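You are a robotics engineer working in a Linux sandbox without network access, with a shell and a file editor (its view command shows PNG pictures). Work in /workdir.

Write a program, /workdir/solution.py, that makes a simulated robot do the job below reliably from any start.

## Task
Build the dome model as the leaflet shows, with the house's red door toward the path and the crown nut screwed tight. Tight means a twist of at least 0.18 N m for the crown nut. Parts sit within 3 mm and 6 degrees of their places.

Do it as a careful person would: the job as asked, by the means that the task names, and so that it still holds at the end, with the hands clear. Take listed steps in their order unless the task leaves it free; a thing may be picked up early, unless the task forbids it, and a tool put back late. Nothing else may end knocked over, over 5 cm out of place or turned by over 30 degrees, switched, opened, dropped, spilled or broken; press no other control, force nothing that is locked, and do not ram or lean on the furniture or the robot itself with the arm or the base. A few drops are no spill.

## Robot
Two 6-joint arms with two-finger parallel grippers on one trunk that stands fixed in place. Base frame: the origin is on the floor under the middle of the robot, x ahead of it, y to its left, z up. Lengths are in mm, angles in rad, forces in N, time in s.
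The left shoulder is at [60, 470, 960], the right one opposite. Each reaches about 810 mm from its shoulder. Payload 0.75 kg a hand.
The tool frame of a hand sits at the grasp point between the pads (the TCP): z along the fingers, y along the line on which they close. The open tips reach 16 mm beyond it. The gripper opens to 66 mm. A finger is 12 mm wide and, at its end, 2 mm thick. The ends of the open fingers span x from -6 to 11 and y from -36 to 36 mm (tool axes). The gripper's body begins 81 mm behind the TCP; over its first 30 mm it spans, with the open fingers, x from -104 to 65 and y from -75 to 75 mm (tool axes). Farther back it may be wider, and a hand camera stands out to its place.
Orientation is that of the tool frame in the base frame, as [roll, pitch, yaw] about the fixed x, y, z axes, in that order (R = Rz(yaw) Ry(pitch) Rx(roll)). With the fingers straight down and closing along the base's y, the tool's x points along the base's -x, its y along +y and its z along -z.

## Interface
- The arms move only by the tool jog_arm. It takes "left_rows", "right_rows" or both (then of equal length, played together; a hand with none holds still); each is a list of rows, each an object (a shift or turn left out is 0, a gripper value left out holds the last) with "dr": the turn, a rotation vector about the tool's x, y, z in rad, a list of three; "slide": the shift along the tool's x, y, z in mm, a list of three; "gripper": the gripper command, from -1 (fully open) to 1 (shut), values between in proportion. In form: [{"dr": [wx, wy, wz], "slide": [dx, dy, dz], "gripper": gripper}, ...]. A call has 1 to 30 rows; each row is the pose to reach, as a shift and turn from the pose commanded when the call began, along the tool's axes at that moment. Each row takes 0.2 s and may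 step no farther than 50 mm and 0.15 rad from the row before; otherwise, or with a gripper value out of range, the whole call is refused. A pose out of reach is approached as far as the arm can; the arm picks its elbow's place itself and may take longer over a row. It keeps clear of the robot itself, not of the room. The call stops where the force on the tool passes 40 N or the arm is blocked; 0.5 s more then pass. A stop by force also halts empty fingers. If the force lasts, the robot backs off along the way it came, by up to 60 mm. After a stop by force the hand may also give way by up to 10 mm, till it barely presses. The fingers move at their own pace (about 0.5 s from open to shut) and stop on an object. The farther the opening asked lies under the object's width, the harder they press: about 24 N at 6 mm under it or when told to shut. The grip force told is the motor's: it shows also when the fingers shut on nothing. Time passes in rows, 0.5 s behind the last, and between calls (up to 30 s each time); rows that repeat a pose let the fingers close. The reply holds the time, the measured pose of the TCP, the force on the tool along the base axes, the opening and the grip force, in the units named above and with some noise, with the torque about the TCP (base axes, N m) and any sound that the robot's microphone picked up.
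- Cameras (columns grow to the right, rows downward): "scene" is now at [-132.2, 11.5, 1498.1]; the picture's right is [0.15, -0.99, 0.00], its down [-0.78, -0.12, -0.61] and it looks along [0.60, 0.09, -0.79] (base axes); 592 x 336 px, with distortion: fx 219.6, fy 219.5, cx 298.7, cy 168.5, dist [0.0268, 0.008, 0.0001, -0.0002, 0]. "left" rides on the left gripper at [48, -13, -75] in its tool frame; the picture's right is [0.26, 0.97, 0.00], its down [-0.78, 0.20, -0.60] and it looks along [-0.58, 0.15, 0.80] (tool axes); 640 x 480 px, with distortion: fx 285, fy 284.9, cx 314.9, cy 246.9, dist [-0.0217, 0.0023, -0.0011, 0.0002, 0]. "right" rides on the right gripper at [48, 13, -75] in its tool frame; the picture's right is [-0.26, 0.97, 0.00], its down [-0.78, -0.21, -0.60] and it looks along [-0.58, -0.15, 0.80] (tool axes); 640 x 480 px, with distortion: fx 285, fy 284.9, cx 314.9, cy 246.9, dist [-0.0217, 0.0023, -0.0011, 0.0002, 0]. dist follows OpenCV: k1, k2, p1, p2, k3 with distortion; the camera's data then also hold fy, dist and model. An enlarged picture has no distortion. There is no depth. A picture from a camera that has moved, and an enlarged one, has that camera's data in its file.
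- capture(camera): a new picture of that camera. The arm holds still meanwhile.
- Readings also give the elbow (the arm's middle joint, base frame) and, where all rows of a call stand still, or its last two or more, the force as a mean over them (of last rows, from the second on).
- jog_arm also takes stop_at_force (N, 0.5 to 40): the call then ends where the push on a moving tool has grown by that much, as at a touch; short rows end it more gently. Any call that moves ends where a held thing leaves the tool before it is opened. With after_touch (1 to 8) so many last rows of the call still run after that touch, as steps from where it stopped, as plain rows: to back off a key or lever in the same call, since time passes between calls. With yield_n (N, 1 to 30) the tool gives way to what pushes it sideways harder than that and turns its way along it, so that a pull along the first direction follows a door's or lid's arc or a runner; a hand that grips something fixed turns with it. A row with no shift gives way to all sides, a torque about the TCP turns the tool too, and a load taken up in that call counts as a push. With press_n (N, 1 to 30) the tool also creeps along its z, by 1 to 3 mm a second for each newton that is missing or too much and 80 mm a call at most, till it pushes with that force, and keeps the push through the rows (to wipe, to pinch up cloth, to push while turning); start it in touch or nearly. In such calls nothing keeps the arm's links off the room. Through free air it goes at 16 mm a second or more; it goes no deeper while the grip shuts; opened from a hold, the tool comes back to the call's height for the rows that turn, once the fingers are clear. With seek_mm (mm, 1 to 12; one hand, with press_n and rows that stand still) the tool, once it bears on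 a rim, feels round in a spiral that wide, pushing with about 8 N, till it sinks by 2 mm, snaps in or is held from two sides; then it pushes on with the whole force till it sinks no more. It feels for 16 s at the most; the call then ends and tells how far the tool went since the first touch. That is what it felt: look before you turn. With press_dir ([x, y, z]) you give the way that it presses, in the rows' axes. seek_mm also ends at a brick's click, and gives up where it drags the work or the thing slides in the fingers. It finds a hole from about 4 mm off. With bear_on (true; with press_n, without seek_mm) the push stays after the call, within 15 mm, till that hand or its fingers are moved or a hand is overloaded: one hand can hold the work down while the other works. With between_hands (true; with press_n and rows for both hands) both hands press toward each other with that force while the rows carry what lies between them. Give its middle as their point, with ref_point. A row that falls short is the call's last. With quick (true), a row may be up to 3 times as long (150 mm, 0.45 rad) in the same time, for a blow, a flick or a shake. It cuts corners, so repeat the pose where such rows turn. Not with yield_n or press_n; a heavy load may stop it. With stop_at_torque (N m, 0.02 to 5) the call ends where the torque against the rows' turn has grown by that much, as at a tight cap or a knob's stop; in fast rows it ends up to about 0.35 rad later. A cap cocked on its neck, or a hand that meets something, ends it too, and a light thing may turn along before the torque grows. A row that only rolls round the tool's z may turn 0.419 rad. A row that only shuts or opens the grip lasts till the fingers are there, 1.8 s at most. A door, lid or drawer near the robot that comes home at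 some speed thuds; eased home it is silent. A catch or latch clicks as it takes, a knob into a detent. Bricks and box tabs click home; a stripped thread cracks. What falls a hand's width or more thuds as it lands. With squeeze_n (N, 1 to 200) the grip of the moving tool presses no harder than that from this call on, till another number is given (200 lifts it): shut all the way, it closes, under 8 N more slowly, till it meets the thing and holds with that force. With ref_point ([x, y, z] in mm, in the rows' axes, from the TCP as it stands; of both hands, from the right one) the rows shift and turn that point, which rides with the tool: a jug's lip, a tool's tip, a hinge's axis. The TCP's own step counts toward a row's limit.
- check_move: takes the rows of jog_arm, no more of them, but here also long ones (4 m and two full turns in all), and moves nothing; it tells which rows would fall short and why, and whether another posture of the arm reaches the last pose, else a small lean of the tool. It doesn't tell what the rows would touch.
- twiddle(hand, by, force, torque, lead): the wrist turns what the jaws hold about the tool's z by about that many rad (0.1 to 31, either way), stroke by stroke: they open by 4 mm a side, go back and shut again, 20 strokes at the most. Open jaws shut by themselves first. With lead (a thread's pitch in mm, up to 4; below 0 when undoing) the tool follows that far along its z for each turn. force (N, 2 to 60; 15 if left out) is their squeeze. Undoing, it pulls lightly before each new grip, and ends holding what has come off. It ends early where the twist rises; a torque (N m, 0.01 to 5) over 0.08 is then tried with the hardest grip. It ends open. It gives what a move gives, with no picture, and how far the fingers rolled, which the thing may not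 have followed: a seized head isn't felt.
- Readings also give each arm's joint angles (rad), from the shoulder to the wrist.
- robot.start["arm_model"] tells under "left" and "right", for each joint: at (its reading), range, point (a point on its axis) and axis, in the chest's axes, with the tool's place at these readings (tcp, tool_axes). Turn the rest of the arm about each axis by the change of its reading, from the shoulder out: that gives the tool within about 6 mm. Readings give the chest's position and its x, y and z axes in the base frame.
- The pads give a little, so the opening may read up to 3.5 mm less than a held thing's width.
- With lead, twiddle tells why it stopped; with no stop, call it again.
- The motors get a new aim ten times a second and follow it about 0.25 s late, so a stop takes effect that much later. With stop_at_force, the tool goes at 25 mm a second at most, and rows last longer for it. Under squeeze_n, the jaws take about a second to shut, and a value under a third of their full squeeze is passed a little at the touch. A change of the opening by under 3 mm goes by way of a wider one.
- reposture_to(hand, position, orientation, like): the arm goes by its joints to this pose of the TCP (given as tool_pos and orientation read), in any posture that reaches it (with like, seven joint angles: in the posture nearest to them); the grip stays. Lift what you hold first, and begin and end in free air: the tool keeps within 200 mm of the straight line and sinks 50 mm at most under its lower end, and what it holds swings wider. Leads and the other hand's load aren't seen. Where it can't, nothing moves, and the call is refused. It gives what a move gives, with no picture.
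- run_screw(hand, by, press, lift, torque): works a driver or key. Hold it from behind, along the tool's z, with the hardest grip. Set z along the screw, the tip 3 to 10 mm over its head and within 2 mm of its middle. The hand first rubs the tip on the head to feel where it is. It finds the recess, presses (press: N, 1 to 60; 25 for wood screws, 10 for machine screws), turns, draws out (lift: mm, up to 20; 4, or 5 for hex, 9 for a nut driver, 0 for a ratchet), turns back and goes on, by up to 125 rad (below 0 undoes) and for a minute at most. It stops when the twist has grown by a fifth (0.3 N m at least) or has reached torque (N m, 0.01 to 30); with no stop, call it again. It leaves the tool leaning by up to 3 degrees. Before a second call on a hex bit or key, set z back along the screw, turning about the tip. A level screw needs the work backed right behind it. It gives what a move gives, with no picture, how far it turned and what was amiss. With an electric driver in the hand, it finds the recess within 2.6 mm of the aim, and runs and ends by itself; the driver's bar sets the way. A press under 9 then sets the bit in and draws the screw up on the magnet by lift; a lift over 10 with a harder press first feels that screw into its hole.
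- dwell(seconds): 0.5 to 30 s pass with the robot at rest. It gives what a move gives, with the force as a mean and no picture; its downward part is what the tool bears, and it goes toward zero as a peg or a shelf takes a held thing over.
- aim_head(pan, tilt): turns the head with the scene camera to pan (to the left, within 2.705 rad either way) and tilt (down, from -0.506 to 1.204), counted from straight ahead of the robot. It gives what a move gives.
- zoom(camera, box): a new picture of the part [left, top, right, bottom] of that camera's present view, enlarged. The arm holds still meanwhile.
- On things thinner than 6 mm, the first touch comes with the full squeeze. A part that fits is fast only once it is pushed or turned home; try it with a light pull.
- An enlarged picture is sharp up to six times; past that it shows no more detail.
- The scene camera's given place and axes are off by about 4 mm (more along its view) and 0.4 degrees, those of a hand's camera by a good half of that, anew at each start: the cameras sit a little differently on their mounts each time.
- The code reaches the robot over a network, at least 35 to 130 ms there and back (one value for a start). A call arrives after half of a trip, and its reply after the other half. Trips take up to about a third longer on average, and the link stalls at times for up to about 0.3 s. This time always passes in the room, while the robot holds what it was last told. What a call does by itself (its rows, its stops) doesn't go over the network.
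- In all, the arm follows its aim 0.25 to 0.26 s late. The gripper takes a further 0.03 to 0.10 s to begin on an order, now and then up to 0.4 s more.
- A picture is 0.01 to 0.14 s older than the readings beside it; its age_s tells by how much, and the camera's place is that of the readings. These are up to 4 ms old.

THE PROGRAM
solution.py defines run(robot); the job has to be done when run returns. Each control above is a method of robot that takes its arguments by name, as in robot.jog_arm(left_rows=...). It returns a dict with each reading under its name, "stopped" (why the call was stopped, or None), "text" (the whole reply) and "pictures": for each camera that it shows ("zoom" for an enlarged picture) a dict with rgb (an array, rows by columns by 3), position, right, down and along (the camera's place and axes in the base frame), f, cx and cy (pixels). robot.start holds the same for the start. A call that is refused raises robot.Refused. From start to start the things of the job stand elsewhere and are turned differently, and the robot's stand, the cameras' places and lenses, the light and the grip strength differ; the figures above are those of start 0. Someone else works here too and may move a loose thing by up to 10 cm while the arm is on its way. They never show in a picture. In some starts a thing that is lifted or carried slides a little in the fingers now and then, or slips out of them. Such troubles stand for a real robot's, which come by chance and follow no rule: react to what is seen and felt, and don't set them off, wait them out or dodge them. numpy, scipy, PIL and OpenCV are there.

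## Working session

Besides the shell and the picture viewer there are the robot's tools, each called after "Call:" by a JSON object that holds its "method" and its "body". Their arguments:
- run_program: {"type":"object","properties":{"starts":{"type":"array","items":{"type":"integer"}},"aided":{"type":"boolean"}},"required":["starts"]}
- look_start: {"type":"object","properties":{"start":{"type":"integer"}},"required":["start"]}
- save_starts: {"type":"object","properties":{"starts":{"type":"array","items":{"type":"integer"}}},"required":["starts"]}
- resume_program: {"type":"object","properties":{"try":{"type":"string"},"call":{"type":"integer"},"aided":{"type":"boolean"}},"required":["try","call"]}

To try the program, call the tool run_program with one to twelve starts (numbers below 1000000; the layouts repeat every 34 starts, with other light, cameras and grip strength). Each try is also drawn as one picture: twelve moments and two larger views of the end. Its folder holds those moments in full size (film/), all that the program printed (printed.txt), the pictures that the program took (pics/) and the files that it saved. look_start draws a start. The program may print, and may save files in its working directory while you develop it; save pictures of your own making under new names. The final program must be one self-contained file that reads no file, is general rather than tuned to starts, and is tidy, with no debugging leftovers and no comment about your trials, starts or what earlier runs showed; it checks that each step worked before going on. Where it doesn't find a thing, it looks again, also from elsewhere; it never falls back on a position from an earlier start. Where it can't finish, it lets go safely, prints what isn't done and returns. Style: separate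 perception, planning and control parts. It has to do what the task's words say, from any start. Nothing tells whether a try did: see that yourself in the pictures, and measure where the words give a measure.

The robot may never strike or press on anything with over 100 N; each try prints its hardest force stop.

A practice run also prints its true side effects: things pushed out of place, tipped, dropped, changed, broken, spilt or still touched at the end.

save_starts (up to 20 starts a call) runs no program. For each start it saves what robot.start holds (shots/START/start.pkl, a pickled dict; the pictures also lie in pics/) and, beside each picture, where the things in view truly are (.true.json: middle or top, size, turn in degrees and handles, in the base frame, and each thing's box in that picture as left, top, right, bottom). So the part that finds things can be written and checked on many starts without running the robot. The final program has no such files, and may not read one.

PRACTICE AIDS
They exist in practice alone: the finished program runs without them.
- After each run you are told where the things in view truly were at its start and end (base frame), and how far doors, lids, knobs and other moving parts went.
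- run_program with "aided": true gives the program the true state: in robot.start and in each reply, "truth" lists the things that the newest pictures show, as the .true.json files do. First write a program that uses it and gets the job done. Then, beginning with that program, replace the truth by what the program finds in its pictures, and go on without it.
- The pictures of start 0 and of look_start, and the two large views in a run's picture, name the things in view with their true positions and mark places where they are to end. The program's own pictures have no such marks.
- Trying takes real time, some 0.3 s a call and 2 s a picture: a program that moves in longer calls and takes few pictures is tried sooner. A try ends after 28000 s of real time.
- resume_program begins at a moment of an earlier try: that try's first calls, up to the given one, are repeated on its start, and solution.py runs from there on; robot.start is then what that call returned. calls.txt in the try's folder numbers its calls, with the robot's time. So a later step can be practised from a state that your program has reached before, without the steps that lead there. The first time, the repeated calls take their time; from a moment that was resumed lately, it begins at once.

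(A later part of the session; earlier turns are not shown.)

```bash
cd /workdir && cat src/d_arm.py src/e_view.py
```

```text
# =============================================================================
# Geometry: the arm
# =============================================================================

SIDES = ("left", "right")
OTHER = {"left": "right", "right": "left"}
SHOULDER = {"left": np.array([60.0, 470.0, 960.0]), "right": np.array([60.0, -470.0, 960.0])}
UPPER_ARM, FOREARM, HAND = np.array([59.55, 0.0, 300.0]), 300.0, 199.7

# The joints are kept in this box: inside their ranges, clear of a straight elbow or wrist.
JOINT_LOW = np.array([-2.0, -1.6, 0.5, -2.9, 0.17, -2.95])
JOINT_HIGH = np.array([2.0, 1.17, 2.8, 2.9, 2.1, 2.95])


def arm_frames(side, q):
    """The axes of the joints, a point on each, and the pose of the tool."""
    shoulder = SHOULDER[side]
    turned = rot_z(q[0])
    upper = turned @ rot_y(q[1])
    fore = upper @ rot_y(q[2])
    rolled = fore @ rot_z(q[3])
    hand = rolled @ rot_y(q[4]) @ rot_z(q[5])
    elbow = shoulder + upper @ UPPER_ARM
    wrist = elbow + fore[:, 2] * FOREARM
    axes = np.array([UP, turned[:, 1], turned[:, 1], fore[:, 2], rolled[:, 1], hand[:, 2]])
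    return axes, np.array([shoulder, shoulder, elbow, wrist, wrist, wrist]), pose(wrist + hand[:, 2] * HAND, hand)


def tool_pose(side, q):
    return arm_frames(side, q)[2]


def solve_joints(side, T):
    """Joint angles for one tool pose or a stack of them; the elbow is straight where it is too far."""
    R = T[..., :3, :3]
    x, y, z = np.moveaxis(T[..., :3, 3] - R[..., 2] * HAND - SHOULDER[side], -1, 0)
    length, slant = norm(UPPER_ARM), np.arctan2(UPPER_ARM[0], UPPER_ARM[2])
    bend = np.arccos(np.clip((x * x + y * y + z * z - length ** 2 - FOREARM ** 2) / (2 * length * FOREARM), -1, 1))
    turn = np.arctan2(y, x)
    rise = np.arctan2(np.hypot(x, y), z) - np.arctan2(FOREARM * np.sin(bend), length + FOREARM * np.cos(bend))
    c, s, cp, sp = np.cos(turn), np.sin(turn), np.cos(rise + bend), np.sin(rise + bend)
    fore = np.stack([c * cp, s * cp, -sp, -s, c, 0 * c, c * sp, s * sp, cp], -1).reshape(R.shape)
    M = fore @ R
    return np.stack([turn, rise - slant, bend + slant, np.arctan2(M[..., 1, 2], M[..., 0, 2]),
                     np.arccos(np.clip(M[..., 2, 2], -1, 1)), np.arctan2(M[..., 2, 1], -M[..., 2, 0])], -1)


def joint_room(q):
    """How far the joints are from the nearest side of their box; below zero if outside."""
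    return np.minimum(q - JOINT_LOW, JOINT_HIGH - q).min(-1)


def arm_jacobian(side, q):
    """Twist of the tool, in its own frame, for each joint."""
    axes, points, T = arm_frames(side, q)
    return np.c_[np.cross(axes, T[:3, 3] - points) @ T[:3, :3], axes @ T[:3, :3]].T


def arm_load(side, q):
    """Torque of the arm's weight about each joint, in N m."""
    axes, points, T = arm_frames(side, q)
    masses = ((0.8, 0.35 * points[1] + 0.65 * points[2], 2), (0.7, (points[2] + points[3]) / 2, 3),
              (0.75, apply(T, (-15, 0, -105)), 6))
    load = np.zeros(6)
    for mass, centre, joints in masses:
        lever = centre - points[:joints]
        load[:joints] += 9.81e-3 * mass * (axes[:joints, 1] * lever[:, 0] - axes[:joints, 0] * lever[:, 1])
    return load

# =============================================================================
# Perception: pictures, drawing shapes into them and finding their edges
# =============================================================================

NEAR = 12.0


class Picture:
    """A picture without distortion, with the camera's pose as the robot tells it."""

    def __init__(self, data):
        rgb = np.ascontiguousarray(data["rgb"], np.uint8)
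        self.f, self.centre = float(data["f"]), np.array([data["cx"], data["cy"]], float)
        self.size = np.array(rgb.shape[1::-1])
        if "dist" in data:
            given = np.array([[self.f, 0, data["cx"]], [0, data.get("fy", self.f), data["cy"]], [0, 0, 1.0]])
            ideal = given.copy()
            ideal[1, 1] = self.f
            maps = cv2.initUndistortRectifyMap(given, np.array(data["dist"], float), None, ideal,
                                               tuple(self.size), cv2.CV_32FC1)
            rgb = cv2.remap(rgb, *maps, cv2.INTER_CUBIC, borderMode=cv2.BORDER_REPLICATE)
        self.rgb = rgb
        self.smooth = cv2.GaussianBlur(rgb.astype(np.float32), (0, 0), 0.7)
        u, _, vt = np.linalg.svd(np.array([data["right"], data["down"], data["along"]], float).T)
        self.told = pose(data["position"], u @ vt)
        self.gain = np.ones(3)

    def project(self, points):
        """Pixels of points that are given in the camera's frame."""
        return self.f * points[..., :2] / np.maximum(points[..., 2:], 1e-3) + self.centre

    def rays(self, pixels):
        xy = (np.asarray(pixels, float) - self.centre) / self.f
        return np.concatenate([xy, np.ones(xy.shape[:-1] + (1,))], -1)

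    def colours(self, pixels):
        """White-balanced colours at a two-dimensional array of pixels."""
        pixels = pixels.astype(np.float32)
        return cv2.remap(self.smooth, pixels[..., 0], pixels[..., 1], cv2.INTER_LINEAR,
                         borderMode=cv2.BORDER_REPLICATE) * self.gain

    def inside(self, pixels, margin=0):
        return np.all((pixels >= margin) & (pixels <= self.size - 1 - margin), axis=-1)


def clip_near(corners):
    """The part of a polygon that lies before the camera."""
    kept = []
    for a, b in zip(corners, np.roll(corners, -1, 0)):
        if a[2] >= NEAR:
            kept.append(a)
        if (a[2] >= NEAR) != (b[2] >= NEAR):
            kept.append(a + (b - a) * (NEAR - a[2]) / (b[2] - a[2]))
    return np.array(kept)


class Drawing:
    """What a picture should show: nearness (1 / depth), item, material and colour of each pixel."""

    def __init__(self, picture, camera, items):
        self.picture = picture
        w, h = picture.size
        self.nearness = np.zeros((h, w), np.float32)
        self.face = np.zeros((h, w), np.int32)
        self.u = ((np.arange(w) - picture.centre[0]) / picture.f).astype(np.float32)
        self.v = ((np.arange(h) - picture.centre[1]) / picture.f).astype(np.float32)[:, None]
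        item, material, rise = [[-1]], [[0]], [[1.0]]
        first = 1
        for i, (mesh, T) in enumerate(items):
            self.draw(mesh, inv(camera) @ T, first)
            first += len(mesh.faces)
            item.append(np.full(len(mesh.faces), i))
            material.append(mesh.materials)
            rise.append(mesh.normals @ T[2, :3])
        self.item, self.material, self.rise = map(np.concatenate, (item, material, rise))
        self.colour = PALETTE[self.material] * (0.58 + np.where(self.rise > 0, 0.42, 0.15) * self.rise)[:, None]

    def draw(self, mesh, T, first):
        picture = self.picture
        points = apply(T, mesh.points)
        if points[:, 2].max() < NEAR:
            return
        pixels = picture.project(points)
        normals = mesh.normals @ T[:3, :3].T
        offsets = (normals * apply(T, mesh.centres)).sum(1)
        behind = points[:, 2] < NEAR
        clipped = behind.any()
        w, h = picture.size
        for i in np.flatnonzero(offsets < -1e-3):
            face = mesh.faces[i]
            corners = pixels[face]
            if clipped and behind[face].any():
                if behind[face].all():
                    continue
                corners = picture.project(clip_near(points[face]))
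            (x0, y0), (x1, y1) = corners.min(0), corners.max(0)
            x0, y0, x1, y1 = max(int(x0), 0), max(int(y0), 0), min(int(x1) + 2, w), min(int(y1) + 2, h)
            if x0 >= x1 or y0 >= y1:
                continue
            mask = np.zeros((y1 - y0, x1 - x0), np.uint8)
            cv2.fillConvexPoly(mask, np.round((corners - (x0, y0)) * 8).astype(np.int32), 1, cv2.LINE_8, 3)
            a, b, c = (normals[i] / offsets[i]).astype(np.float32)
            nearness = np.minimum(a * self.u[x0:x1] + (b * self.v[y0:y1] + c),
                                  np.float32(1 / max(points[face, 2].min(), NEAR)))
            window = self.nearness[y0:y1, x0:x1]
            shown = mask.view(bool) & (nearness > window)
            window[shown] = nearness[shown]
            self.face[y0:y1, x0:x1][shown] = first + i

    def index(self, pixels):
        pixels = np.clip(np.round(pixels).astype(int), 0, self.picture.size - 1)
        return pixels[..., 1], pixels[..., 0]


class Edges:
    """Points on the edges of one mesh that a picture should show, with the colours on both sides.

    An edge is plain where two materials meet, so that it shows in any light.
    """

    def __init__(self, drawing, mesh, T, spacing=5.0, most=400):
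        picture = self.picture = drawing.picture
        points = apply(T, mesh.points)
        front = ((mesh.normals @ T[:3, :3].T) * apply(T, mesh.centres)).sum(1) < 0
        f, g = front[mesh.edge_faces.T]
        ends = mesh.edges[((f != g) | (mesh.sharp & f)) & (points[mesh.edges, 2].min(1) > NEAR)]
        a, b = picture.project(points[ends[:, 0]]), picture.project(points[ends[:, 1]])
        length = np.minimum(np.linalg.norm(b - a, axis=1), 1500) + 1e-6
        along = np.concatenate([[0], np.cumsum(length)])
        at = np.arange(spacing / 2, along[-1], spacing)
        which = np.searchsorted(along, at) - 1
        share = ((at - along[which]) / length[which])[:, None]
        where = points[ends[which, 0]] * (1 - share) + points[ends[which, 1]] * share
        normal = unit(b - a)[which][:, ::-1] * (1, -1)
        pixel = picture.project(where)
        left, right = (drawing.index(pixel + side * normal) for side in (-2.0, 2.0))
        nearest = np.maximum(drawing.nearness[left], drawing.nearness[right])
        farthest = np.minimum(drawing.nearness[left], drawing.nearness[right])
        depth = where[:, 2]
        slack = 1.0 + 3.0 * depth / picture.f
        faces = np.c_[drawing.face[left], drawing.face[right]]
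        keep = (picture.inside(pixel, 3) & (faces[:, 0] != faces[:, 1])
                & (nearest * (depth - 3 * slack) < 1) & (farthest * (depth - slack) < 1))
        for side in (-6.0, -2.0, 2.0, 6.0):
            beside = drawing.index(pixel + side * normal)
            material = drawing.material[drawing.face[beside]]
            keep &= material != MATERIALS.index("robot")
            if MATERIALS.index("finger") not in mesh.materials:
                keep &= (material != MATERIALS.index("finger")) | (drawing.nearness[beside] * (depth - 1) < 1)
        colours = drawing.colour[faces]
        keep &= np.linalg.norm(colours[:, 1] - colours[:, 0], axis=1) > 14
        keep = np.flatnonzero(keep)
        if len(keep) > most:
            keep = keep[np.linspace(0, len(keep) - 1, most).astype(int)]
        self.ends, self.share = ends[which[keep]], share[keep]
        self.points = apply(inv(T), where[keep])
        self.pixel, self.normal, self.expected = pixel[keep], normal[keep], colours[keep]
        self.plain = np.ptp(drawing.material[faces[keep]], axis=1) > 0

    def __len__(self):
        return len(self.pixel)

    def strength(self, before, after, chosen=slice(None)):
        """How well a step between two colours matches the expected one, from 0 to 1."""
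        step = stretch(after) - stretch(before)
        wanted = stretch(self.expected[chosen, 1]) - stretch(self.expected[chosen, 0])
        size = np.linalg.norm(wanted, axis=1)[:, None]
        along = np.einsum("nkc,nc->nk", step, unit(wanted))
        cosine = np.clip(along / (np.linalg.norm(step, axis=2) + 1e-6), 0, 1)
        return np.tanh(np.maximum(along, 0) / (0.5 * size + 0.1)) * cosine ** 2

    def search(self, reach):
        """Looks across each edge; gives the places of its three best matches and their strengths."""
        offsets = np.arange(-reach - 2, reach + 3)
        colours = self.picture.colours(self.pixel[:, None] + offsets[:, None] * self.normal[:, None])
        wanted = self.expected[:, 1] - self.expected[:, 0]
        slope = np.einsum("nkc,nc->nk", colours[:, 2:] - colours[:, :-2], emphasis(wanted))
        strength = self.strength(colours[:, :-4], colours[:, 4:])
        low, mid, high = slope[:, :-2], slope[:, 1:-1], slope[:, 2:]
        strength = strength * ((mid >= low) & (mid > high) & (mid > 0))
        place = offsets[2:-2] + 0.5 * (high - low) / np.maximum(2 * mid - low - high, 1e-6)
        best = np.argsort(-strength, axis=1)[:, :3]
        return np.clip(np.take_along_axis(place, best, 1), -99, 99), np.take_along_axis(strength, best, 1)

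    def jacobian(self, T):
        """Offsets along the normals with the mesh at T, and their change with a twist of the mesh."""
        points = apply(T, self.points)
        offset = ((self.picture.project(points) - self.pixel) * self.normal).sum(1)
        z = points[:, 2:]
        pull = np.c_[self.normal, -(self.normal * points[:, :2] / z).sum(1)] * self.picture.f / z
        pull = pull @ T[:3, :3]
        return offset, np.c_[pull, np.cross(self.points, pull)]


def stretch(colours):
    """Colours on a scale where hue counts for more than brightness."""
    logs = np.log(colours + 25.0)
    return logs - 0.55 * logs.mean(-1, keepdims=True)


def emphasis(steps):
    return unit(steps - 0.6 * steps.mean(-1, keepdims=True))


def settle(offset, places, strengths, sigma):
    """Soft choice among the matches of each edge point: (gap to its match, weight)."""
    gaps = places - offset[:, None]
    weights = strengths ** 2 * np.exp(-0.5 * (gaps / sigma) ** 2)
    total = weights.sum(1)
    return (weights * gaps).sum(1) / (total + 1e-9), total / (total + 0.15)
```

```bash
cd /workdir && cat src/f_belief.py; cat dev/lib2.py dev/mk.sh dev/replay7.py
```

```text
# =============================================================================
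# Perception: what is known about the arms, the cameras and the things
# =============================================================================

def spread(shift, turn):
    """Standard deviations of a twist; each argument is one number or three, the turn in degrees."""
    return np.concatenate([np.broadcast_to(shift, 3), np.broadcast_to(turn, 3) * DEG])


class Frame:
    """A pose that is known in a parent frame, up to a small twist."""

    def __init__(self, parent, local, index):
        self.parent, self.local, self.index = parent, local, index

    @property
    def pose(self):
        return self.local if self.parent is None else self.parent.pose @ self.local

    def jacobian(self, size):
        """The twist of this frame, in its own axes, for each unknown."""
        J = np.zeros((6, size)) if self.parent is None else adjoint(inv(self.local)) @ self.parent.jacobian(size)
        J[:, self.index] += np.eye(6)
        return J

    def state(self):
        return self.local

    def restore(self, state, step):
        self.local = state @ from_twist(step[self.index])


class Thing(Frame):
    """A frame with a shape."""

    def __init__(self, parent, local, index, shape):
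        super().__init__(parent, local, index)
        self.shape, self.mesh = shape, shape.mesh

    @property
    def middle(self):
        return apply(self.pose, self.shape.centre)


class ArmFrame:
    """Where a tool truly is: its joints differ from their readings by an offset, a sag and some play."""

    OFFSET = np.full(6, 0.022)
    SAG = np.array([0, 0.003, 0.004, 0.01, 0.015, 0.01])
    PLAY = np.array([1.3, 1.3, 1.6, 2.5, 2.5, 2.5]) * 1e-3

    def __init__(self, side, index):
        self.side, self.index = side, index
        self.errors = np.zeros((3, 6))
        self.read = self.load = None
        self.width = 66.0

    def error(self, load):
        return self.errors[0] + self.errors[1] * load + self.errors[2]

    @property
    def joints(self):
        return self.read + self.error(self.load)

    @property
    def pose(self):
        return tool_pose(self.side, self.joints)

    def reading_for(self, joints):
        """What the motors read when the joints truly stand so."""
        return joints - self.error(arm_load(self.side, joints))

    def jacobian(self, size):
        J, A = np.zeros((6, size)), arm_jacobian(self.side, self.joints)
        J[:, self.index] = np.hstack([A, A * self.load, A])
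        return J

    def state(self):
        return self.errors

    def restore(self, state, step):
        self.errors = state + step[self.index].reshape(3, 6)


class Belief:
    """A Kalman filter over all frames."""

    def __init__(self, start):
        self.frames, self.things = [], []
        self.P = np.zeros((0, 0))
        self.arms, self.cameras, self.mounts = {}, {}, {}
        for side in SIDES:
            arm = self.arms[side] = ArmFrame(side, self.grow(np.r_[ArmFrame.OFFSET, ArmFrame.SAG, ArmFrame.PLAY]))
            self.frames.append(arm)
            self.mounts[side] = inv(read_pose(start, side)) @ Picture(start["pictures"][side]).told
            self.cameras[side] = self.add(arm, self.mounts[side], spread(3.0, 0.25))
        self.mounts["scene"] = Picture(start["pictures"]["scene"]).told
        self.cameras["scene"] = self.add(None, self.mounts["scene"], spread((4, 4, 6), 0.45))
        self.table = self.add(None, np.eye(4), np.zeros(6))
        self.take_readings(start)

    def grow(self, sigmas):
        size = len(self.P)
        self.P = np.pad(self.P, (0, len(sigmas)))
        index = np.arange(size, len(self.P))
        self.P[index, index] = np.square(sigmas)
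        return index

    def add(self, parent, local, sigmas, shape=None):
        index = self.grow(sigmas)
        frame = Frame(parent, local, index) if shape is None else Thing(parent, local, index, shape)
        self.frames.append(frame)
        if shape is not None:
            self.things.append(frame)
        return frame

    def put(self, frame, parent, local, sigmas):
        """Forgets what was known of a frame and gives it a new pose."""
        frame.parent, frame.local = parent, local
        self.P[frame.index] = self.P[:, frame.index] = 0
        self.loosen(frame, sigmas)

    def loosen(self, frame, sigmas, at=None):
        """Lets a frame have moved by so much, along the axes of a pose in it."""
        A = np.eye(6) if at is None else adjoint(at)
        self.P[np.ix_(frame.index, frame.index)] += (A * np.square(sigmas)) @ A.T

    def attach(self, frame, parent):
        """Hands a frame over to another parent, where it is."""
        F = np.eye(len(self.P))
        F[frame.index] = self.relative(frame, parent)
        frame.parent, frame.local = parent, inv(parent.pose) @ frame.pose
        self.P = F @ self.P @ F.T

    def relative(self, frame, other):
        """The twist of a frame against another, in its own axes, for each unknown."""
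        size = len(self.P)
        return frame.jacobian(size) - adjoint(inv(frame.pose) @ other.pose) @ other.jacobian(size)

    def doubt(self, frame, other, point=(0, 0, 0)):
        """Standard deviation, in its worst direction, of a point of a frame against another frame."""
        J = np.c_[np.eye(3), -skew(point)] @ self.relative(frame, other)
        return float(np.sqrt(max(np.linalg.eigvalsh(J @ self.P @ J.T)[-1], 0)))

    def take_readings(self, reply):
        """Follows the arms to their new readings; the farther they went, the less is known of their play."""
        for side, arm in self.arms.items():
            read = solve_joints(side, read_pose(reply, side))
            if arm.read is not None:
                moved = np.abs(read - arm.read).max()
                kept, play = np.exp(-moved / 0.8 - 0.03 * min(moved / 0.01, 1)), arm.index[12:]
                arm.errors = arm.errors * [[1], [1], [kept]]
                self.P[play] *= kept
                self.P[:, play] *= kept
                self.P[play, play] += (1 - kept ** 2) * ArmFrame.PLAY ** 2
            arm.read, arm.load, arm.width = read, arm_load(side, read), float(reply[side + "_width"])

    def take_camera(self, name, picture):
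        """Gives the pose of a picture in its camera's frame; an arm may have crept since its reading."""
        told = self.mounts[name]
        if name in self.arms:
            arm = self.arms[name]
            T = tool_pose(name, arm.read)
            told = T @ told
            arm.read = solve_joints(name, shifted(T, picture.told[:3, 3] - told[:3, 3]))
        return pose(R=told[:3, :3].T @ picture.told[:3, :3])

    def snapshot(self):
        return [frame.state() for frame in self.frames]

    def restore(self, snapshot, step=None):
        step = np.zeros(len(self.P)) if step is None else step
        for frame, state in zip(self.frames, snapshot):
            frame.restore(state, step)

    def robot_items(self):
        """The meshes of both arms with their poses; a camera's own housing comes under its name."""
        items = []
        for side, arm in self.arms.items():
            axes, points, T = arm_frames(side, arm.joints)
            items += [(FINGERS[sign], T @ pose((0, sign * arm.width / 2, 0)), None) for sign in (1, -1)]
            items += [(HAND_MESH, T, None), (CAMERA_MESH[side], T, side)]
            for a, b in ((points[1], points[2]), (points[2], points[3])):
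                along = unit(b - a)
                items.append((LINK_MESH, pose(a, np.c_[np.cross(axes[1], along), axes[1], along]), None))
        return items

    def items(self, camera_name):
        """All that a camera may see."""
        return ([(thing.mesh, thing.pose) for thing in self.things]
                + [(mesh, T) for mesh, T, owner in self.robot_items() if owner != camera_name])


def read_pose(reply, side):
    return pose(reply[side + "_tool_pos"], Rotation.from_euler("xyz", reply[side + "_orientation"]).as_matrix())


# =============================================================================
# Perception: fitting the belief to a picture
# =============================================================================

class Finger:
    """A finger as something to be fitted."""

    def __init__(self, arm, sign):
        self.arm, self.mesh, self.local = arm, FINGERS[sign], pose((0, sign * arm.width / 2, 0))

    @property
    def pose(self):
        return self.arm.pose @ self.local

    def jacobian(self, size):
        return adjoint(inv(self.local)) @ self.arm.jacobian(size)


class Match:
    """The edges of one thing in one picture, and how they move with the unknowns."""

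    def __init__(self, fit, drawing, thing):
        self.thing = thing
        self.T = inv(fit.camera_pose) @ thing.pose
        self.edges = Edges(drawing, thing.mesh, self.T)
        self.link = fit.belief.relative(thing, fit.camera)
        self.quality = 0.0
        if len(self.edges):
            self.J = self.edges.jacobian(self.T)[1]
            self.middle = self.edges.points.mean(0)

    def __len__(self):
        return len(self.edges)

    def plain_count(self):
        return int(self.edges.plain.sum())

    def pixel_doubt(self, P):
        """Standard deviation of the edges' offsets in the picture."""
        variance = np.einsum("ni,ij,nj->n", self.J, self.link @ P @ self.link.T, self.J)
        return float(np.sqrt(max(np.percentile(variance, 85), 0)))

    def shift_link(self):
        """The shift of the thing's middle in the picture, for each unknown."""
        x, y, z = apply(self.T, self.middle)
        lens = self.edges.picture.f / z * np.array([[1, 0, -x / z], [0, 1, -y / z]])
        return lens @ self.T[:3, :3] @ np.c_[np.eye(3), -skew(self.middle)] @ self.link

    def best_shift(self, mean, covariance):
        """Slides the edges over the picture; gives the best shift, its step and how well it matched."""
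        edges = self.edges
        reach = np.minimum(3.5 * np.sqrt(np.diag(covariance)) + 2, 160)
        step = max(1.5, reach.max() / 22)
        shifts = np.stack(np.meshgrid(*[np.arange(-r, r + step, step) for r in reach]), -1).reshape(-1, 2)
        penalty = np.einsum("ni,ij,nj->n", shifts, np.linalg.inv(covariance + np.eye(2)), shifts)
        shifts, penalty = shifts[penalty < 13] + mean, penalty[penalty < 13]
        chosen = np.flatnonzero(edges.plain) if self.plain_count() >= 15 else np.arange(len(edges))
        chosen = chosen[::1 + len(chosen) // 110]
        at, gap = edges.pixel[chosen, None] + shifts, edges.normal[chosen, None] * (0.7 * step + 1.5)
        score = edges.strength(edges.picture.colours(at - gap), edges.picture.colours(at + gap), chosen).mean(0)
        best = np.argmax(score - 0.008 * penalty)
        return shifts[best], step, score[best]

    def information(self, step, sigma):
        """What the edges say about the unknowns after a step; errors that all edges share limit it."""
        gap, weight = settle(self.J @ (self.link @ step), self.places, self.strengths, sigma)
        plain = self.edges.plain
        self.quality = float(weight[plain].mean() if plain.sum() >= 10 else weight.mean())
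        weight = weight * np.where(plain, 1, 0.5) / max(sigma, 1.0) ** 2
        H, b = self.J.T @ (self.J * weight[:, None]), self.J.T @ (weight * gap)
        seen = apply(self.T, self.middle)
        ray, distance = self.T[:3, :3].T @ unit(seen), norm(seen)
        shared = np.diag(spread(np.hypot(0.08, 0.2 * distance / self.edges.picture.f), 0.12) ** 2)
        shared[:3, :3] += np.outer(ray, ray) * (distance * (0.001 + 0.25 / (self.edges.pixel.std(0).max() + 1))) ** 2
        A = adjoint(pose(self.middle))
        damp = np.linalg.inv(np.eye(6) + H @ A @ shared @ A.T)
        return self.link.T @ damp @ H @ self.link, self.link.T @ damp @ b


class Fit:
    """Corrects the belief by one picture. quality tells for each thing in view how well it matched."""

    GOOD = 0.36

    def __init__(self, belief, name, picture):
        self.belief, self.name, self.picture = belief, name, picture
        self.camera, self.turn = belief.cameras[name], belief.take_camera(name, picture)
        self.quality, self.counts = {}, {}

    @property
    def camera_pose(self):
        return self.camera.pose @ self.turn

    def matches(self, things):
        drawing = Drawing(self.picture, self.camera_pose, self.belief.items(self.name))
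        found = [Match(self, drawing, thing) for thing in things if self.in_view(thing)]
        return sorted([match for match in found if len(match) >= 14], key=lambda match: -match.plain_count())

    def in_view(self, thing):
        points = apply(inv(self.camera_pose) @ thing.pose, thing.mesh.points)
        pixels = self.picture.project(points[points[:, 2] > NEAR])
        return len(pixels) > 0 and np.all(pixels.max(0) > 0) and np.all(pixels.min(0) < self.picture.size)

    def slide(self, matches):
        """A first, coarse step; gives it with the covariance that is left."""
        step, P = np.zeros(len(self.belief.P)), self.belief.P
        for match in matches:
            link = match.shift_link()
            covariance = link @ P @ link.T
            if np.trace(covariance) > 5:
                shift, grain, score = match.best_shift(link @ step, covariance)
                if score > 0.25:
                    gain = P @ link.T @ np.linalg.inv(covariance + np.eye(2) * (0.5 * grain + 0.7) ** 2)
                    step, P = step + gain @ (shift - link @ step), P - gain @ link @ P
        return step, P

    def refine(self, matches, step, P):
        """Pulls the edges onto their matches; gives the whole step and the covariance that is left."""
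        prior, more = self.belief.P, np.zeros(len(step))
        for match in matches:
            match.reach = int(np.clip(3 * match.pixel_doubt(P) + 2, 4, 24))
            match.places, match.strengths = match.edges.search(match.reach)
        for share in (1, 0.8, 0.6, 0.45, 0.3, 0.15, 0, 0):
            H, b = np.zeros_like(prior), np.zeros(len(step))
            for match in matches:
                more_H, more_b = match.information(more, 0.9 * (match.reach / 1.6) ** share)
                H, b = H + more_H, b + more_b
            P = np.linalg.solve(np.eye(len(H)) + prior @ H, prior)
            more = P @ (b + H @ (step + more)) - step
        return step + more, (P + P.T) / 2, max(np.abs(m.J @ (m.link @ more)).max() for m in matches)

    def run(self, things, rounds=4):
        belief, before = self.belief, self.belief.snapshot()
        matches = self.matches(things)
        step, P = self.slide(matches)
        stale = step.any()
        for _ in range(rounds):
            if stale:
                belief.restore(before, step)
                matches = self.matches(things)
            if not matches:
                break
            step, P, moved = self.refine(matches, step, P)
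            if moved < 3:
                break
            stale = True
        self.quality.update({match.thing: match.quality for match in matches})
        self.counts.update({match.thing: match.plain_count() for match in matches})
        good = [match.thing for match in matches if match.quality > self.GOOD]
        if good and len(good) == len(matches):
            belief.restore(before, step)
            belief.P = P
            return self
        belief.restore(before)
        return self.run(good, rounds) if good else self

    def saw(self, thing, least=25):
        return self.quality.get(thing, 0) > self.GOOD and self.counts[thing] >= least

    def missed(self, thing, least=25):
        """The thing should have shown, and did not."""
        return self.counts.get(thing, 0) >= least and self.quality[thing] <= self.GOOD
import sys, json, glob, pickle, os, time
for f in sorted(glob.glob('/workdir/src/*.py')): exec(compile(open(f).read(),f,'exec'))
np.set_printoptions(precision=3, suppress=True, linewidth=190)
def load_data(path):
    d=json.load(open(path[:-4]+'.json')); d['rgb']=cv2.imread(path)[:,:,::-1]; return d
def overlay(pic,cam,items,scale=1,gamma=1,robot=True):
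    dr=Drawing(pic,cam,items); im=cv2.resize((255*(pic.rgb[:,:,::-1]/255.)**gamma).astype(np.uint8),None,fx=scale,fy=scale,interpolation=cv2.INTER_CUBIC)
    for m,T in items:
        e=Edges(dr,m,inv(cam)@T,spacing=4,most=5000)
        for p in e.pixel: cv2.circle(im,tuple(np.round(((p+0.5)*scale-0.5)*16).astype(int)),9,(255,255,0),-1,cv2.LINE_AA,4)
    if robot:
        mk=(dr.material[dr.face]>=MATERIALS.index('robot')).astype(np.uint8); mk=cv2.resize(mk,None,fx=scale,fy=scale,interpolation=cv2.INTER_NEAREST)
        im[cv2.morphologyEx(mk,cv2.MORPH_GRADIENT,np.ones((2,2)))>0]=(0,0,255)
    return im
def tile(ims,cols):
    h=max(i.shape[0] for i in ims); w=max(i.shape[1] for i in ims); rows=(len(ims)+cols-1)//cols
    M=np.zeros((rows*h,cols*w,3),np.uint8)
    for k,i in enumerate(ims): M[k//cols*h:k//cols*h+i.shape[0],k%cols*w:k%cols*w+i.shape[1]]=i
    return M
#!/bin/bash
# usage: mk.sh experiment.py  -> solution.py = src + experiment
cd /workdir; python3 - "$@" <<'P'
import sys,glob
parts=[open(f).read().rstrip('\n')+'\n' for f in sorted(glob.glob('src/*.py'))+sys.argv[1:]]
open('solution.py','w').write('\n\n'.join(parts))
P
python3 -m py_compile solution.py && wc -l solution.py
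from lib2 import *
run='007_start8'
log=pickle.load(open(f'/workdir/runs/{run}/log.pkl','rb'))
start=pickle.load(open('/workdir/shots/8/start.pkl','rb'))
B=Belief(start); B.put(B.table,None,pose((0,0,740)),spread((0,0,0.5),0))
T={}
def add(n,sh,x,y,a,z=0,s=3): T[n]=B.add(B.table,pose((x+np.random.randn()*s*.7,y+np.random.randn()*s*.7,z),rot_z(a*DEG)),spread((s,s,0.1),(0.1,0.1,2)),sh)
np.random.seed(0)
add('base',BASE,420,100,0); add('rack',RACK,445,407.5,0); add('strip',STRIP,330.7,409.3,0)
for k in range(6): T[f'rib{k}']=B.add(T['rack'],pose((0,(k-2.5)*37,9),rot_z(np.pi)),spread((1,1,.3),1),RIB)
add('t1',TREE,403,308,0); add('t2',TREE,311,322,0,9); add('mast',MAST,353,566,180); add('house',HOUSE,359,-291,33); add('roof',ROOF,333,-127,17); add('hoop',HOOP,555,-284,0); add('nut',NUT,525,-104,0)
N={v:k for k,v in T.items()}
f=Fit(B,'scene',Picture(start['pictures']['scene'])).run(B.things); print({N[k]:round(v,2) for k,v in f.quality.items()})
for h in SIDES:
    f=Fit(B,h,Picture(start['pictures'][h])).run([Finger(B.arms[h],s) for s in(1,-1)]); print(h,list(f.quality.values()),list(f.counts.values()),to_twist(inv(B.mounts[h])@B.cameras[h].local))
fs=sorted(glob.glob(f'/workdir/runs/{run}/pics/*.png'))[3:]; k=0; ims=[]
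for l in log:
    if 'left_width' in l[2]: B.take_readings(l[2])
    if l[0] in('zoom','capture'):
        fn=fs[k]; k+=1; h=l[1]['camera']; p=Picture(load_data(fn)); t=time.time()
        c0=B.cameras[h].pose
        f=Fit(B,h,p).run(B.things)
        print(os.path.basename(fn),f'{time.time()-t:.2f}',to_twist(inv(c0)@B.cameras[h].pose)*np.r_[1,1,1,[1/DEG]*3],' '.join(f'{N[k]}:{v:.2f}/{f.counts[k]}' for k,v in f.quality.items()))
        if k%6==1: ims.append(overlay(p,f.camera_pose,B.items(h)))
for n,t in T.items(): print(n,t.pose[:3,3],yaw_of(t.pose)/DEG,B.doubt(t,T['base']))
for h in SIDES: print(B.arms[h].errors/DEG,to_twist(inv(B.mounts[h])@B.cameras[h].local))
cv2.imwrite('/tmp/m.png',cv2.resize(tile(ims[:12],4),None,fx=.75,fy=.75,interpolation=cv2.INTER_AREA))
```

```bash
cd /workdir && cat ex/dither.py; ls runs runs/007_start8 shots/0 shots/0/pics; cat shots/0/pics/*scene*.true.json | python3 -c "
import json,sys
d=json.load(sys.stdin)
print(type(d))
for t in (d if isinstance(d,list) else d.get('things',d)): print(t)
"
```

```text
import pickle,time
np.set_printoptions(precision=2,suppress=True,linewidth=200)
def run(robot):
    h='right'; LOG=[]
    def tool_R(az,tilt): return rot_z(az)@rot_y(-tilt)@np.diag([-1.,1.,-1.])
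    def read(r): return pose(r[h+'_tool_pos'],Rotation.from_euler('xyz',r[h+'_orientation']).as_matrix())
    T0=pose((530,-30,930),tool_R(0.6,0.6)); q0=solve_joints(h,T0)
    st={}
    r=robot.reposture_to(hand=h,position=list(T0[:3,3]),orientation=list(Rotation.from_matrix(T0[:3,:3]).as_euler('xyz'))); st['aim']=T0
    def play(qs,tag):
        rows=[]
        for q in qs:
            d=to_twist(inv(st['aim'])@tool_pose(h,q)); rows.append(dict(slide=list(d[:3]),dr=list(d[3:])))
        t=time.time(); r=robot.jog_arm(right_rows=rows); st['aim']=tool_pose(h,qs[-1]); T=read(r); q=solve_joints(h,T)
        LOG.append((tag,np.array(qs),T,{k:v for k,v in r.items() if k!='pictures'}))
        if tag: print(f'{tag:10s}',T[:3,3]-T0[:3,3],(q-q0)*1e3,arm_jacobian(h,q).T@np.r_[T[:3,:3].T@np.array(r.get(h+'_mean force',r[h+'_contact_force']))*1e-3,T[:3,:3].T@np.array(r[h+'_ft_torque'])])
        return q
    band=np.array([3.5,15,8,3,3.5,2.5])*1e-3
    rng=np.random.default_rng(1)
    play([q0]*3,'start')
    for k in range(8): play([q0+1e-6*rng.normal(size=6)]*3,'nil')
    for j in (0,2,1,4):
        for a in list(np.arange(0,12))+list(np.arange(12,-12,-1.5))+[-6,0]:
            play([q0+np.eye(6)[j]*band*a*0.2]*3,f'j{j} {a*0.2*band[j]*1e3:.1f}')
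    pickle.dump(LOG,open('log.pkl','wb'))
runs:
002_start1
003_start0
004_start0
005_start0
006_start8
007_start8
008_start8
009_start8
010_start8
011_start8
012_start8

runs/007_start8:
calls.txt
film
film.png
log.pkl
pics
printed.txt
solution.py

shots/0:
pics
start.pkl

shots/0/pics:
000_left.json
000_left.png
000_left.true.json
000_right.json
000_right.png
000_right.true.json
000_scene.json
000_scene.png
000_scene.true.json
<class 'dict'>
{'name': 'plywood rib', 'centre': [645.0, 400.0, 818.0], 'size': [114.0, 6.0, 138.0], 'yaw': 180.0, 'tilt': 0, 'foot_top_z': [749.0, 887.0], 'box': [239, 98, 245, 136]}
{'name': 'plywood rib', 'centre': [645.0, 363.0, 818.0], 'size': [114.0, 6.0, 138.0], 'yaw': 180.0, 'tilt': 0, 'foot_top_z': [749.0, 887.0], 'box': [247, 99, 253, 137]}
{'name': 'plywood rib', 'centre': [645.0, 326.0, 818.0], 'size': [114.0, 6.0, 138.0], 'yaw': 180.0, 'tilt': 0, 'foot_top_z': [749.0, 887.0], 'box': [255, 100, 260, 137]}
{'name': 'plywood rib', 'centre': [645.0, 289.0, 818.0], 'size': [114.0, 6.0, 138.0], 'yaw': 180.0, 'tilt': 0, 'foot_top_z': [749.0, 887.0], 'box': [263, 101, 268, 138]}
{'name': 'plywood rib', 'centre': [645.0, 252.0, 818.0], 'size': [114.0, 6.0, 138.0], 'yaw': 180.0, 'tilt': 0, 'foot_top_z': [749.0, 887.0], 'box': [271, 101, 276, 139]}
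{'name': 'plywood rib', 'centre': [645.0, 215.0, 818.0], 'size': [114.0, 6.0, 138.0], 'yaw': 180.0, 'tilt': 0, 'foot_top_z': [749.0, 887.0], 'box': [279, 102, 284, 140]}
{'name': 'model tree', 'centre': [502.0, 181.0, 770.0], 'size': [26.0, 26.0, 61.0], 'yaw': -121.0, 'tilt': 0, 'foot_top_z': [740.0, 801.0], 'box': [280, 147, 286, 157]}
{'name': 'model tree', 'centre': [603.0, 513.0, 770.0], 'size': [26.0, 26.0, 61.0], 'yaw': 85.0, 'tilt': 0, 'foot_top_z': [740.0, 801.0], 'box': [216, 124, 223, 134]}
{'name': 'dome mast', 'centre': [469.0, 480.0, 816.0], 'size': [54.0, 54.0, 151.0], 'yaw': 108.0, 'tilt': 0, 'foot_top_z': [740.0, 891.0], 'box': [201, 128, 219, 156]}
{'name': 'model house', 'centre': [403.0, -230.0, 756.0], 'size': [46.0, 34.0, 32.0], 'yaw': -11.0, 'tilt': 0, 'foot_top_z': [740.0, 772.0], 'box': [373, 177, 385, 193]}
{'name': 'house roof', 'centre': [550.0, -217.0, 753.0], 'size': [50.0, 40.0, 26.0], 'yaw': -73.0, 'tilt': 0, 'foot_top_z': [740.0, 766.0], 'box': [367, 154, 380, 163]}
{'name': 'pink hoop', 'centre': [595.0, -395.0, 746.0], 'size': [224.0, 224.0, 12.0], 'yaw': -1.0, 'tilt': 0, 'foot_top_z': [740.0, 752.0], 'box': [388, 137, 441, 177]}
{'name': 'crown nut', 'centre': [412.0, -369.0, 748.0], 'size': [38.0, 38.0, 16.0], 'yaw': 69.0, 'tilt': 0, 'foot_top_z': [740.0, 756.0], 'box': [408, 185, 419, 194]}
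{'name': 'round turf base', 'centre': [570.0, 0.0, 761.0], 'size': [290.0, 290.0, 42.0], 'yaw': -90.0, 'tilt': 0, 'foot_top_z': [740.0, 782.0], 'box': [294, 127, 355, 176]}
```

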